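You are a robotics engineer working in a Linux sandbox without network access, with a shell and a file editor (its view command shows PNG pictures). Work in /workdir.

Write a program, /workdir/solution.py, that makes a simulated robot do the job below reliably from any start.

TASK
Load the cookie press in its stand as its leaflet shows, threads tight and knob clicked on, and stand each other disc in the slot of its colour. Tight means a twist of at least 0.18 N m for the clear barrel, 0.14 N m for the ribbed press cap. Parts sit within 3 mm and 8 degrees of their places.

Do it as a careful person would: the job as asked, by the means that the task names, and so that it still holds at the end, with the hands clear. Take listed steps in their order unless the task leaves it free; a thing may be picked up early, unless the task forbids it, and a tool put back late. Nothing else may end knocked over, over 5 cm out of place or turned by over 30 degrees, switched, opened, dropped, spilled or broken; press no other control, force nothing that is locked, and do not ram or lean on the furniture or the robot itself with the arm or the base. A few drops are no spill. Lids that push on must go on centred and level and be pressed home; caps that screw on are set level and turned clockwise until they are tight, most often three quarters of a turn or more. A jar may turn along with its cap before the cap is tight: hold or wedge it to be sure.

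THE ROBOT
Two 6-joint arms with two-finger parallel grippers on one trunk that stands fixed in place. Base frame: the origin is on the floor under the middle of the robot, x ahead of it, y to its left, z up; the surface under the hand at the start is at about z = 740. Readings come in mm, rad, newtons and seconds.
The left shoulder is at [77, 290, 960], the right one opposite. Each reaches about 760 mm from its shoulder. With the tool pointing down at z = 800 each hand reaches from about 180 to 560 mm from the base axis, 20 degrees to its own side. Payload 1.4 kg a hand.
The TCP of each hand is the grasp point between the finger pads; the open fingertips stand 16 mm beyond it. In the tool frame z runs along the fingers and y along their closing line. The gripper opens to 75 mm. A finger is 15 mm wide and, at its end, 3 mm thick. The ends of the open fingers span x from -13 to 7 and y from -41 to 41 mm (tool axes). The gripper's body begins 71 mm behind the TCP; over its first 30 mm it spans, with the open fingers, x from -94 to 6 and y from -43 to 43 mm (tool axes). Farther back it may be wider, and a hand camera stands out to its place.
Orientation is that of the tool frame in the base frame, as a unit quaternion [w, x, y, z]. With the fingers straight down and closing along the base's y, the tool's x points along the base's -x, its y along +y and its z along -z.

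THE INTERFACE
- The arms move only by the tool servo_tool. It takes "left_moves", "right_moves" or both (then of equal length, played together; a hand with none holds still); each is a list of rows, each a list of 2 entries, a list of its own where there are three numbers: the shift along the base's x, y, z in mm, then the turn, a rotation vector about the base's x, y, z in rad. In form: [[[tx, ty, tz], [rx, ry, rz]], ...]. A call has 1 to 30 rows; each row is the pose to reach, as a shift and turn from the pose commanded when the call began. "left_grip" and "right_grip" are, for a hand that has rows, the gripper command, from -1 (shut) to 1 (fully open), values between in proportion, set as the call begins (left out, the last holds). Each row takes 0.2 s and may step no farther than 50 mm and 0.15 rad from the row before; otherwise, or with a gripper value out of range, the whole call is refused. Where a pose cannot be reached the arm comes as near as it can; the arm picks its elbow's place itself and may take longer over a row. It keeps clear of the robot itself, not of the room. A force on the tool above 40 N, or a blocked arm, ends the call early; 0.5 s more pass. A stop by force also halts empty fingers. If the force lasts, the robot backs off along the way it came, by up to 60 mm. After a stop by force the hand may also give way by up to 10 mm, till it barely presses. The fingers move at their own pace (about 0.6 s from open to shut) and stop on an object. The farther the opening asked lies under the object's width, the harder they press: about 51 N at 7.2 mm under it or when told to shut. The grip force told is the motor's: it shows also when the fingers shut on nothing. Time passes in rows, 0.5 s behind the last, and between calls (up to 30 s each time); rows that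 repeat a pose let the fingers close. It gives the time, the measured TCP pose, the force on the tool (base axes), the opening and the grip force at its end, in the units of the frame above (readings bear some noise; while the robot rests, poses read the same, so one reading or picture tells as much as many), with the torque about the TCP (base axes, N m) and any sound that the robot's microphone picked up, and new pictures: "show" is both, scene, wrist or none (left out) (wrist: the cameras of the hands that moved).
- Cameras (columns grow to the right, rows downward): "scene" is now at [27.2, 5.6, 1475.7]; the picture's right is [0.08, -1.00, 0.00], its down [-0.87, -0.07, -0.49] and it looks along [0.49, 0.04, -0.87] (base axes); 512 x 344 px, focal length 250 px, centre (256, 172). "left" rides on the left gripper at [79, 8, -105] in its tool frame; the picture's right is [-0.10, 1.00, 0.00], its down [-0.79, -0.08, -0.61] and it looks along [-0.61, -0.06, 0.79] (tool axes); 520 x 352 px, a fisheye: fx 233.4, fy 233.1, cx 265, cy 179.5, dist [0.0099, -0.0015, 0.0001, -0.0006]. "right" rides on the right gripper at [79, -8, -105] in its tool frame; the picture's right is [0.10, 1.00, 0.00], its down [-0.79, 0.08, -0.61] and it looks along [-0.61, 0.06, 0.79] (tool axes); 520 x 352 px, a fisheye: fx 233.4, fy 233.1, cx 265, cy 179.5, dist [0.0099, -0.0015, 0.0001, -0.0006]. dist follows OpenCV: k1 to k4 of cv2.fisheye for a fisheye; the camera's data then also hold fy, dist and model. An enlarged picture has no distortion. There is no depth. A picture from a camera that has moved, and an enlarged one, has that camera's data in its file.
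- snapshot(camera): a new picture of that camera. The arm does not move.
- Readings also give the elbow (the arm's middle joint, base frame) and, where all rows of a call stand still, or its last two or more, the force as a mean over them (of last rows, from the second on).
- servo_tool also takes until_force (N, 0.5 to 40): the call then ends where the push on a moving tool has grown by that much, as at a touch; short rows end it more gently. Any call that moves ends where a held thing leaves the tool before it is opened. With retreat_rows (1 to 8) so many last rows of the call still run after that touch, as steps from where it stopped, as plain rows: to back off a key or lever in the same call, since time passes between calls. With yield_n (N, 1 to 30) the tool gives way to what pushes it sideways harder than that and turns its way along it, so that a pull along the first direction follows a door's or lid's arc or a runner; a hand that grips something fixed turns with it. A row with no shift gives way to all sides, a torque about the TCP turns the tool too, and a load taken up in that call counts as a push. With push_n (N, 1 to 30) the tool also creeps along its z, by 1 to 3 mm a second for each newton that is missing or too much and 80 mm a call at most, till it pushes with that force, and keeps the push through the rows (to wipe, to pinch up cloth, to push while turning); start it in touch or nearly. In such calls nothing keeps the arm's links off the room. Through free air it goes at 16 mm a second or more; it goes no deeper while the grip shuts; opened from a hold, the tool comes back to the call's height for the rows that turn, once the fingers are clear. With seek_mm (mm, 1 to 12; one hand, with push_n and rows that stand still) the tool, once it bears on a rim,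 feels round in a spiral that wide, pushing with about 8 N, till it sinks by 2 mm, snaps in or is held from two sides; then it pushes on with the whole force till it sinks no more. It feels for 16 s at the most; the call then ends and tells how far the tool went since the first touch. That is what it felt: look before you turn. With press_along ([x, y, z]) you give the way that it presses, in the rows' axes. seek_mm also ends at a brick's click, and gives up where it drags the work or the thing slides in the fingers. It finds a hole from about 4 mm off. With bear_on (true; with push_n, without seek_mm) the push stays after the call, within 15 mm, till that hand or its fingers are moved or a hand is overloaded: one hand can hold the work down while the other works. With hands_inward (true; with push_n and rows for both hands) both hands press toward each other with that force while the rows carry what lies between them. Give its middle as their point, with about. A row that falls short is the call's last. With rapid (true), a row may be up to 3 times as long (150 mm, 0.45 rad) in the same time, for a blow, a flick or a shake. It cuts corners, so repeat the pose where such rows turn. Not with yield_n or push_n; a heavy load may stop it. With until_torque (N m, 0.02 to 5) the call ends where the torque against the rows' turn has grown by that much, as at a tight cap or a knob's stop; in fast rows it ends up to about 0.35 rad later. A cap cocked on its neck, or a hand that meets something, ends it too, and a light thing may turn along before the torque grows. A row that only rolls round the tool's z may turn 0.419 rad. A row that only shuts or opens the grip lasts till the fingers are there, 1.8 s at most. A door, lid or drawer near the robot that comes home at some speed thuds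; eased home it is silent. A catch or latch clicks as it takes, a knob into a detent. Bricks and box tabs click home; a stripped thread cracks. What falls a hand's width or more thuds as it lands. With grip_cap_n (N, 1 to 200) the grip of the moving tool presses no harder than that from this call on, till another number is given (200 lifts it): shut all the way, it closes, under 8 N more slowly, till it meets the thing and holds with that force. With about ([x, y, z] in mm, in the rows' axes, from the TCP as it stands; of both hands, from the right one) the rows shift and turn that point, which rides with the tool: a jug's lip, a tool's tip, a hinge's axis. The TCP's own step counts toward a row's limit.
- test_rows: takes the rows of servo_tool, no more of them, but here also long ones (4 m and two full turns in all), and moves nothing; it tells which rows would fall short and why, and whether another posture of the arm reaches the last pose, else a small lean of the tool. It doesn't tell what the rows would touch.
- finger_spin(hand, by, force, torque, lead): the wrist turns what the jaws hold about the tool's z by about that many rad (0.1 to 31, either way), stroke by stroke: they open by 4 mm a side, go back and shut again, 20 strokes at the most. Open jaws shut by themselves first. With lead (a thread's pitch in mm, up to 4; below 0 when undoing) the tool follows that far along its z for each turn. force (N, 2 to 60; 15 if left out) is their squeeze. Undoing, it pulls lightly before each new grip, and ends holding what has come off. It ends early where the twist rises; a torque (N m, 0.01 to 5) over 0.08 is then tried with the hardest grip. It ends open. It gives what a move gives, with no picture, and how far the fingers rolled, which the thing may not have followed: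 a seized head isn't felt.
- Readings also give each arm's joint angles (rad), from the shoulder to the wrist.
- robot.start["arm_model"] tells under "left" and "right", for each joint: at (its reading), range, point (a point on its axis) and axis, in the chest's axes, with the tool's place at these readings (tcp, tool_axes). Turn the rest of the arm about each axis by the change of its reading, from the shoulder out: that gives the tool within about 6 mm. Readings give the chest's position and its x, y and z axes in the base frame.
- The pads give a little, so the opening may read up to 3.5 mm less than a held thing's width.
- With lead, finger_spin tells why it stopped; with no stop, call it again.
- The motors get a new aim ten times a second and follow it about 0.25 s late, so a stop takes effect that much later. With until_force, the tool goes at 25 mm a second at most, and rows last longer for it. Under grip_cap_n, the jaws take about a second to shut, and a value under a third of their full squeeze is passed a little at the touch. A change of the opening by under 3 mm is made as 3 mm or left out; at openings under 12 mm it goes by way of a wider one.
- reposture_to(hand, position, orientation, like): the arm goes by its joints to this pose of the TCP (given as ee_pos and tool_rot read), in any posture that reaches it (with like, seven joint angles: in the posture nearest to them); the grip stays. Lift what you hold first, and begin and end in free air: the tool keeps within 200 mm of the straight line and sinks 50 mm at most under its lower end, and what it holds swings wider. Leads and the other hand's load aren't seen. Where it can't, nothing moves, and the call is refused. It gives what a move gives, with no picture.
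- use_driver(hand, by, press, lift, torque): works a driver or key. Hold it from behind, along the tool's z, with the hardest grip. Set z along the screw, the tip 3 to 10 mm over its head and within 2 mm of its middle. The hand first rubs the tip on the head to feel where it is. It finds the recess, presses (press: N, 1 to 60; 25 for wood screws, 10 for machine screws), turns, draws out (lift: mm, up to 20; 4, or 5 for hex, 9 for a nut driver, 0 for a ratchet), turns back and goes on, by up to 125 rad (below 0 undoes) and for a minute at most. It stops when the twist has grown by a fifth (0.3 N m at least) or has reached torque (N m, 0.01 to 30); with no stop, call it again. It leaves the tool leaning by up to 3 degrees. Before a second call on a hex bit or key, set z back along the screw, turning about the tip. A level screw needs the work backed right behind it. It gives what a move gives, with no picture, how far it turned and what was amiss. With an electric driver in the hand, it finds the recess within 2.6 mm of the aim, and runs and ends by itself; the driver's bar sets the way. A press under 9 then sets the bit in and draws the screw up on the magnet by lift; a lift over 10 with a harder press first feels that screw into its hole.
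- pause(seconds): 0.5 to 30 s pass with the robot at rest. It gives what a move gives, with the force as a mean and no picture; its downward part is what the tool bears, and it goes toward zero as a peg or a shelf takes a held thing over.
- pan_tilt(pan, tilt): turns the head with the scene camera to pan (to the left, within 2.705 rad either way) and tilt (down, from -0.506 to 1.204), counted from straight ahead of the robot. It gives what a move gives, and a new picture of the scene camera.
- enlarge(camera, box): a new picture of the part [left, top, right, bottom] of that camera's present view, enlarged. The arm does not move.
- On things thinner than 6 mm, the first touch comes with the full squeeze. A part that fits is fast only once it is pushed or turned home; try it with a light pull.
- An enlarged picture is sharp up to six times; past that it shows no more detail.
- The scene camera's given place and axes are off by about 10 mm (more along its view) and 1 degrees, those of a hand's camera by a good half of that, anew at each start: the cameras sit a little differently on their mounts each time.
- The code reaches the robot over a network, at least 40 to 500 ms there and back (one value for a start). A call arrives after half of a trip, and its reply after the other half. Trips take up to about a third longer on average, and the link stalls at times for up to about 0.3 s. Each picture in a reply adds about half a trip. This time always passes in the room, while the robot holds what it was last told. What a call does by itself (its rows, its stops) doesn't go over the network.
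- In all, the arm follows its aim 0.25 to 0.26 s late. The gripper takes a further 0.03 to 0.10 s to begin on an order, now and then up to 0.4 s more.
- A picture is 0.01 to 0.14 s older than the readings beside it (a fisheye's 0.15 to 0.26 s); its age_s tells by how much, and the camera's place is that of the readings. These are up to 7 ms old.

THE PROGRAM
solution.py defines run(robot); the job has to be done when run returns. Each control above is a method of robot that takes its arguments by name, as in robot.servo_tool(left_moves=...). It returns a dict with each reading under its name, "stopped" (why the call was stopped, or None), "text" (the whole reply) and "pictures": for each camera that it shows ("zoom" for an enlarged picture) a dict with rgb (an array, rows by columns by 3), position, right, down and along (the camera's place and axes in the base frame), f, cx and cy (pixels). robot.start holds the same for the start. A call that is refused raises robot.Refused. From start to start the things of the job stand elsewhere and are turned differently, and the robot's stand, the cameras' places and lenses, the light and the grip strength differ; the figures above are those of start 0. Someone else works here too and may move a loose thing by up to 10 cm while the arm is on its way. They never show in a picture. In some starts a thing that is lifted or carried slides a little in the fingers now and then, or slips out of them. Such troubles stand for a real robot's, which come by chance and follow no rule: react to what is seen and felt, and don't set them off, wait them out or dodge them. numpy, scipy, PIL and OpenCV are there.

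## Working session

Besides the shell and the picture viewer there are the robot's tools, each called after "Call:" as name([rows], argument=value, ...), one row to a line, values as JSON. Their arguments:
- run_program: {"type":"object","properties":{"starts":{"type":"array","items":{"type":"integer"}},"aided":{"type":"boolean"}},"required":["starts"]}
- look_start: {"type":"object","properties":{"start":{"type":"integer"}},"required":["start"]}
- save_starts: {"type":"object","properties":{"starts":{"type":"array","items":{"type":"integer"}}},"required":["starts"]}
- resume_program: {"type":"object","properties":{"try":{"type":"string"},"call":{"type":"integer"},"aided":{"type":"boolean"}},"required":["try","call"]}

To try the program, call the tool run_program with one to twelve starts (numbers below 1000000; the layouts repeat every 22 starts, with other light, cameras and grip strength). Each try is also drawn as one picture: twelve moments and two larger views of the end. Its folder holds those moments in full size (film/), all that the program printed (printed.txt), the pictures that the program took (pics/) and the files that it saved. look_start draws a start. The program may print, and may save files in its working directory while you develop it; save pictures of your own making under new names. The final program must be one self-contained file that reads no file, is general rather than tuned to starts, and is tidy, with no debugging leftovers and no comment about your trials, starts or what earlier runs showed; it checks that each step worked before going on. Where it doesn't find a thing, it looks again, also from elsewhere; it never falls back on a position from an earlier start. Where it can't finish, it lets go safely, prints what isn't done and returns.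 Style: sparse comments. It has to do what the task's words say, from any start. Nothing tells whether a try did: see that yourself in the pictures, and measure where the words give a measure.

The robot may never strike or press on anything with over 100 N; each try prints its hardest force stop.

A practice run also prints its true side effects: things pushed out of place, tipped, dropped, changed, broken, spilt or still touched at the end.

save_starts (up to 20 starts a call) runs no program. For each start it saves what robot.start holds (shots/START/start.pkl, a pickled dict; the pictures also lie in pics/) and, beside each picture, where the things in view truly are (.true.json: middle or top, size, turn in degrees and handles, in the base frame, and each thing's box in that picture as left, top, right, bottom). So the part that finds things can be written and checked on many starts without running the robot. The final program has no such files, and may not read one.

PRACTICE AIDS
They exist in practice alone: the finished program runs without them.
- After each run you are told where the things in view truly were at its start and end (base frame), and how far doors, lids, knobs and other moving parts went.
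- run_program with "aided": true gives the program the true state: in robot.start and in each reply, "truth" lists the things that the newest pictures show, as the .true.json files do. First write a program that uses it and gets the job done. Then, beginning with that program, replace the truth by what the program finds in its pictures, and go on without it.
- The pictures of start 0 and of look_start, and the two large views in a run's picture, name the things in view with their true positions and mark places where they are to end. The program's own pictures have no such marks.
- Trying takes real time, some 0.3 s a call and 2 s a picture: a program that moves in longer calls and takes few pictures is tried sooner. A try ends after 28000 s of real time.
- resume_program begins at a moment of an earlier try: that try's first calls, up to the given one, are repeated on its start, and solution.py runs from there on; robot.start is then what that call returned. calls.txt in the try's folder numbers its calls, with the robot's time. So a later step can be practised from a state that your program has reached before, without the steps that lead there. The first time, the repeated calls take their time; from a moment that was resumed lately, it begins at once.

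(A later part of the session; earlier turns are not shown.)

Call:
run_program(starts=[333,304,342,328], aided=true)

```text
start 333: the program ran to its end; ended at 309 s after 174 calls; force stops 0; side effects: none; picture: runs/061_start333/film.png
truly, at the start (base frame, mm): slate press stand middle [459.0, 58.0, 755.0], turned -100.0 degrees; nozzle ring middle [291.0, 251.0, 750.0], turned -148.0 degrees; tree disc middle [394.0, 386.0, 759.0], turned -117.0 degrees; chilled dough log middle [488.0, -206.0, 765.0], turned -76.0 degrees; press piston middle [335.0, 103.0, 779.0], turned 54.0 degrees; heart disc middle [591.0, 115.0, 769.0], turned 0.0 degrees; fish disc middle [590.0, 7.0, 769.0], turned 0.0 degrees; shell disc middle [591.0, 79.0, 769.0], turned 0.0 degrees; clear barrel middle [518.0, 286.0, 764.0], turned 176.0 degrees; ribbed press cap middle [312.0, -11.0, 748.0], turned 163.0 degrees; black palm knob middle [380.0, -157.0, 754.0], turned 125.0 degrees; dough coaster middle [375.0, -235.0, 742.0], turned 90.0 degrees; disc rest middle [394.0, 386.0, 749.0], turned 63.0 degrees; purple lead middle [365.0, 520.0, 742.0]; purple round plug middle [463.0, 494.0, 746.0], turned -90.0 degrees; white disc holder middle [591.0, 61.0, 749.0], turned -90.0 degrees
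truly, at the end (base frame, mm): slate press stand middle [459.0, 58.0, 755.0], turned -100.0 degrees; nozzle ring middle [475.0, 141.0, 772.0], turned -102.0 degrees; tree disc middle [474.0, 142.0, 770.0], turned -101.0 degrees; chilled dough log middle [488.0, -206.0, 765.0], turned -76.0 degrees; press piston middle [335.0, 103.0, 779.0], turned 54.0 degrees; heart disc middle [591.0, 115.0, 769.0], turned 0.0 degrees; fish disc middle [590.0, 7.0, 769.0], turned 0.0 degrees; shell disc middle [591.0, 79.0, 769.0], turned 0.0 degrees; clear barrel middle [475.0, 141.0, 819.0], turned -6.0 degrees; ribbed press cap middle [312.0, -11.0, 748.0], turned 163.0 degrees; black palm knob middle [380.0, -157.0, 754.0], turned 125.0 degrees; purple lead middle [365.0, 520.0, 742.0]; disc rest middle [394.0, 386.0, 749.0], turned 63.0 degrees; blue lead middle [364.0, 636.0, 742.0]; dough coaster middle [375.0, -235.0, 742.0], turned 90.0 degrees; purple round plug middle [463.0, 494.0, 746.0], turned -90.0 degrees
DONE injected True

start 304: the program ran to its end; ended at 377 s after 186 calls; force stops 0; side effects: none; picture: runs/061_start304/film.png
truly, at the start (base frame, mm): slate press stand middle [427.0, -10.0, 755.0], turned -89.0 degrees; nozzle ring middle [315.0, 97.0, 750.0], turned 78.0 degrees; tree disc middle [331.0, 281.0, 759.0], turned -100.0 degrees; chilled dough log middle [318.0, -231.0, 765.0], turned 155.0 degrees; press piston middle [599.0, -262.0, 779.0], turned 99.0 degrees; star disc middle [581.0, -55.0, 769.0], turned 21.0 degrees; heart disc middle [555.0, 12.0, 769.0], turned 21.0 degrees; fish disc middle [594.0, -89.0, 769.0], turned 21.0 degrees; shell disc middle [568.0, -21.0, 769.0], turned 21.0 degrees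; clear barrel middle [516.0, 272.0, 764.0], turned 15.0 degrees; ribbed press cap middle [570.0, -184.0, 748.0], turned 168.0 degrees; black palm knob middle [424.0, -240.0, 754.0], turned -55.0 degrees; disc rest middle [331.0, 281.0, 749.0], turned 80.0 degrees; dough coaster middle [375.0, -335.0, 742.0], turned 90.0 degrees; purple lead middle [365.0, 420.0, 742.0]; purple round plug middle [463.0, 394.0, 746.0], turned -90.0 degrees
truly, at the end (base frame, mm): slate press stand middle [427.0, -10.0, 755.0], turned -89.0 degrees; nozzle ring middle [426.0, 75.0, 772.0], turned 29.0 degrees; tree disc middle [426.0, 76.0, 770.0], turned -115.0 degrees; chilled dough log middle [318.0, -231.0, 765.0], turned 155.0 degrees; press piston middle [599.0, -262.0, 779.0], turned 99.0 degrees; star disc middle [581.0, -55.0, 769.0], turned 21.0 degrees; heart disc middle [555.0, 12.0, 769.0], turned 21.0 degrees; fish disc middle [594.0, -89.0, 769.0], turned 21.0 degrees; shell disc middle [568.0, -21.0, 769.0], turned 21.0 degrees; clear barrel middle [426.0, 75.0, 819.0], turned 145.0 degrees; ribbed press cap middle [570.0, -184.0, 748.0], turned 168.0 degrees; black palm knob middle [424.0, -240.0, 754.0], turned -55.0 degrees; purple lead middle [365.0, 420.0, 742.0]; blue lead middle [365.0, 536.0, 742.0]; dough coaster middle [375.0, -335.0, 742.0], turned 90.0 degrees; disc rest middle [331.0, 281.0, 749.0], turned 80.0 degrees
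DONE injected True

start 342: the program ran to its end; ended at 343 s after 190 calls; force stops 0; side effects: none; picture: runs/061_start342/film.png
truly, at the start (base frame, mm): slate press stand middle [343.0, -40.0, 755.0], turned 97.0 degrees; nozzle ring middle [536.0, 163.0, 750.0], turned -5.0 degrees; tree disc middle [367.0, 222.0, 759.0], turned -109.0 degrees; chilled dough log middle [428.0, -226.0, 765.0], turned 101.0 degrees; press piston middle [587.0, -268.0, 779.0], turned -39.0 degrees; star disc middle [490.0, 11.0, 769.0], turned 12.0 degrees; heart disc middle [476.0, 82.0, 769.0], turned 12.0 degrees; fish disc middle [497.0, -24.0, 769.0], turned 12.0 degrees; shell disc middle [483.0, 47.0, 769.0], turned 12.0 degrees; clear barrel middle [604.0, 39.0, 764.0], turned 169.0 degrees; ribbed press cap middle [465.0, -147.0, 748.0], turned 63.0 degrees; black palm knob middle [305.0, -257.0, 754.0], turned -166.0 degrees; blue lead middle [364.0, 486.0, 742.0]; purple lead middle [365.0, 370.0, 742.0]; blue round plug middle [463.0, 460.0, 746.0], turned -90.0 degrees; purple flat plug middle [462.0, 396.0, 745.0], turned -90.0 degrees
truly, at the end (base frame, mm): slate press stand middle [343.0, -40.0, 755.0], turned 97.0 degrees; nozzle ring middle [354.0, -125.0, 772.0], turned -24.0 degrees; tree disc middle [354.0, -124.0, 770.0], turned -147.0 degrees; chilled dough log middle [428.0, -226.0, 765.0], turned 101.0 degrees; press piston middle [587.0, -268.0, 779.0], turned -39.0 degrees; star disc middle [490.0, 11.0, 769.0], turned 12.0 degrees; fish disc middle [497.0, -24.0, 769.0], turned 12.0 degrees; clear barrel middle [354.0, -125.0, 819.0], turned 24.0 degrees; ribbed press cap middle [465.0, -147.0, 748.0],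 turned 63.0 degrees; black palm knob middle [305.0, -257.0, 754.0], turned -166.0 degrees; blue lead middle [364.0, 486.0, 742.0]; purple lead middle [365.0, 370.0, 742.0]; dough coaster middle [375.0, -385.0, 742.0], turned 90.0 degrees; blue round plug middle [463.0, 460.0, 746.0], turned -90.0 degrees; blue flat plug middle [462.0, 512.0, 745.0], turned -90.0 degrees; disc rest middle [367.0, 222.0, 749.0], turned 71.0 degrees
DONE injected True

start 328: the program ran to its end; ended at 317 s after 182 calls; force stops 0; side effects: none; picture: runs/061_start328/film.png
truly, at the start (base frame, mm): slate press stand middle [459.0, -78.0, 755.0], turned 97.0 degrees; nozzle ring middle [317.0, 167.0, 750.0], turned -30.0 degrees; tree disc middle [363.0, 307.0, 759.0], turned -107.0 degrees; chilled dough log middle [417.0, -264.0, 768.0], turned 163.0 degrees; press piston middle [330.0, -202.0, 779.0], turned -141.0 degrees; star disc middle [590.0, -55.0, 769.0], turned 6.0 degrees; heart disc middle [583.0, 17.0, 769.0], turned 6.0 degrees; fish disc middle [593.0, -91.0, 769.0], turned 6.0 degrees; shell disc middle [586.0, -19.0, 769.0], turned 6.0 degrees; clear barrel middle [577.0, 228.0, 764.0], turned -100.0 degrees; ribbed press cap middle [339.0, -21.0, 748.0], turned 173.0 degrees; black palm knob middle [467.0, -328.0, 754.0], turned -175.0 degrees; dough coaster middle [389.0, -296.0, 742.0], turned 87.0 degrees; disc rest middle [363.0, 307.0, 749.0], turned 73.0 degrees; white disc holder middle [588.0, -37.0, 749.0], turned -84.0 degrees; purple lead middle [365.0, 420.0, 742.0]
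truly, at the end (base frame, mm): slate press stand middle [459.0, -78.0, 755.0], turned 97.0 degrees; nozzle ring middle [469.0, -162.0, 772.0], turned -85.0 degrees; tree disc middle [469.0, -163.0, 770.0], turned 153.0 degrees; chilled dough log middle [417.0, -264.0, 768.0], turned 163.0 degrees; press piston middle [330.0, -202.0, 779.0], turned -141.0 degrees; star disc middle [590.0, -55.0, 769.0], turned 6.0 degrees; heart disc middle [583.0, 17.0, 769.0], turned 6.0 degrees; fish disc middle [593.0, -91.0, 769.0], turned 6.0 degrees; shell disc middle [586.0, -19.0, 769.0], turned 6.0 degrees; clear barrel middle [469.0, -162.0, 819.0], turned 84.0 degrees; ribbed press cap middle [339.0, -21.0, 748.0], turned 173.0 degrees; black palm knob middle [467.0, -328.0, 754.0], turned -175.0 degrees; purple lead middle [365.0, 420.0, 742.0]; blue lead middle [365.0, 536.0, 742.0]; disc rest middle [363.0, 307.0, 749.0], turned 73.0 degrees; dough coaster middle [389.0, -296.0, 742.0], turned 87.0 degrees
DONE injected True
```

```bash
cd /workdir; cp dev/solution_060.py solution.py; for d in runs/061_*; do echo $d; grep -E "TROUBLE|survey" $d/notes.txt | sed -E "s/survey.*('clear barrel': (\[[^]]*\]|False)).*/survey \1/" | cut -c1-140; done
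```

```text
runs/061_start304
  9    12 survey 'clear barrel': [513, 263, 764, 90]
127   239 TROUBLE injected: let go
133   248 survey 'clear barrel': [458, 277, 787, 0]
runs/061_start328
  9    10 survey 'clear barrel': [577, 207, 764, 90]
 20    38 TROUBLE the nozzle ring is not where it was
 25    48 survey 'clear barrel': [575, 218, 764, 90]
122   194 TROUBLE injected: let go
128   201 survey 'clear barrel': [321, -122, 787, 0]
runs/061_start333
  9    10 survey 'clear barrel': [506, 287, 764, 90]
 21    43 TROUBLE the nozzle ring is not where it was
 26    49 survey 'clear barrel': [523, 273, 764, 90]
 79   125 TROUBLE stopped in row 5 (left hand): the held thing left the tool; the commanded pose is now the measured one
 87   133 survey 'clear barrel': [519, 239, 764, 90]
119   187 TROUBLE injected: let go
125   195 survey 'clear barrel': [320, 184, 787, 0]
runs/061_start342
  9    10 survey 'clear barrel': [615, 40, 764, 90]
113   186 TROUBLE the clear barrel is not where it was
118   195 survey 'clear barrel': [311, 185, 788, 0]
128   213 TROUBLE injected: let go
134   222 survey 'clear barrel': [309, 185, 788, 0]
```

```bash
cd /workdir; cmp solution.py runs/060_start347/solution.py && echo identical; grep -nE "truth|open\(|pickle|sys\.path|\.note\(|dbg|print\(" solution.py; grep -nE "^(import|from) " solution.py; tail -9 solution.py
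```

```text
identical
2645:        print(f'Stopped: {why}. Not done:', ', '.join(p.name for p in job.world.parts.values() if not p.home) or 'nothing')
6:from contextlib import suppress
7:from copy import copy
8:from functools import lru_cache
9:from itertools import product
11:import cv2
12:import numpy as np
13:from scipy.optimize import linear_sum_assignment
14:from scipy.spatial import ConvexHull, cKDTree
15:from scipy.spatial.transform import Rotation

def run(robot):
    job = Job(robot)
    try:
        job.start()
        job.work()
    except Exception as why:
        job.give_up()
        print(f'Stopped: {why}. Not done:', ', '.join(p.name for p in job.world.parts.values() if not p.home) or 'nothing')
```

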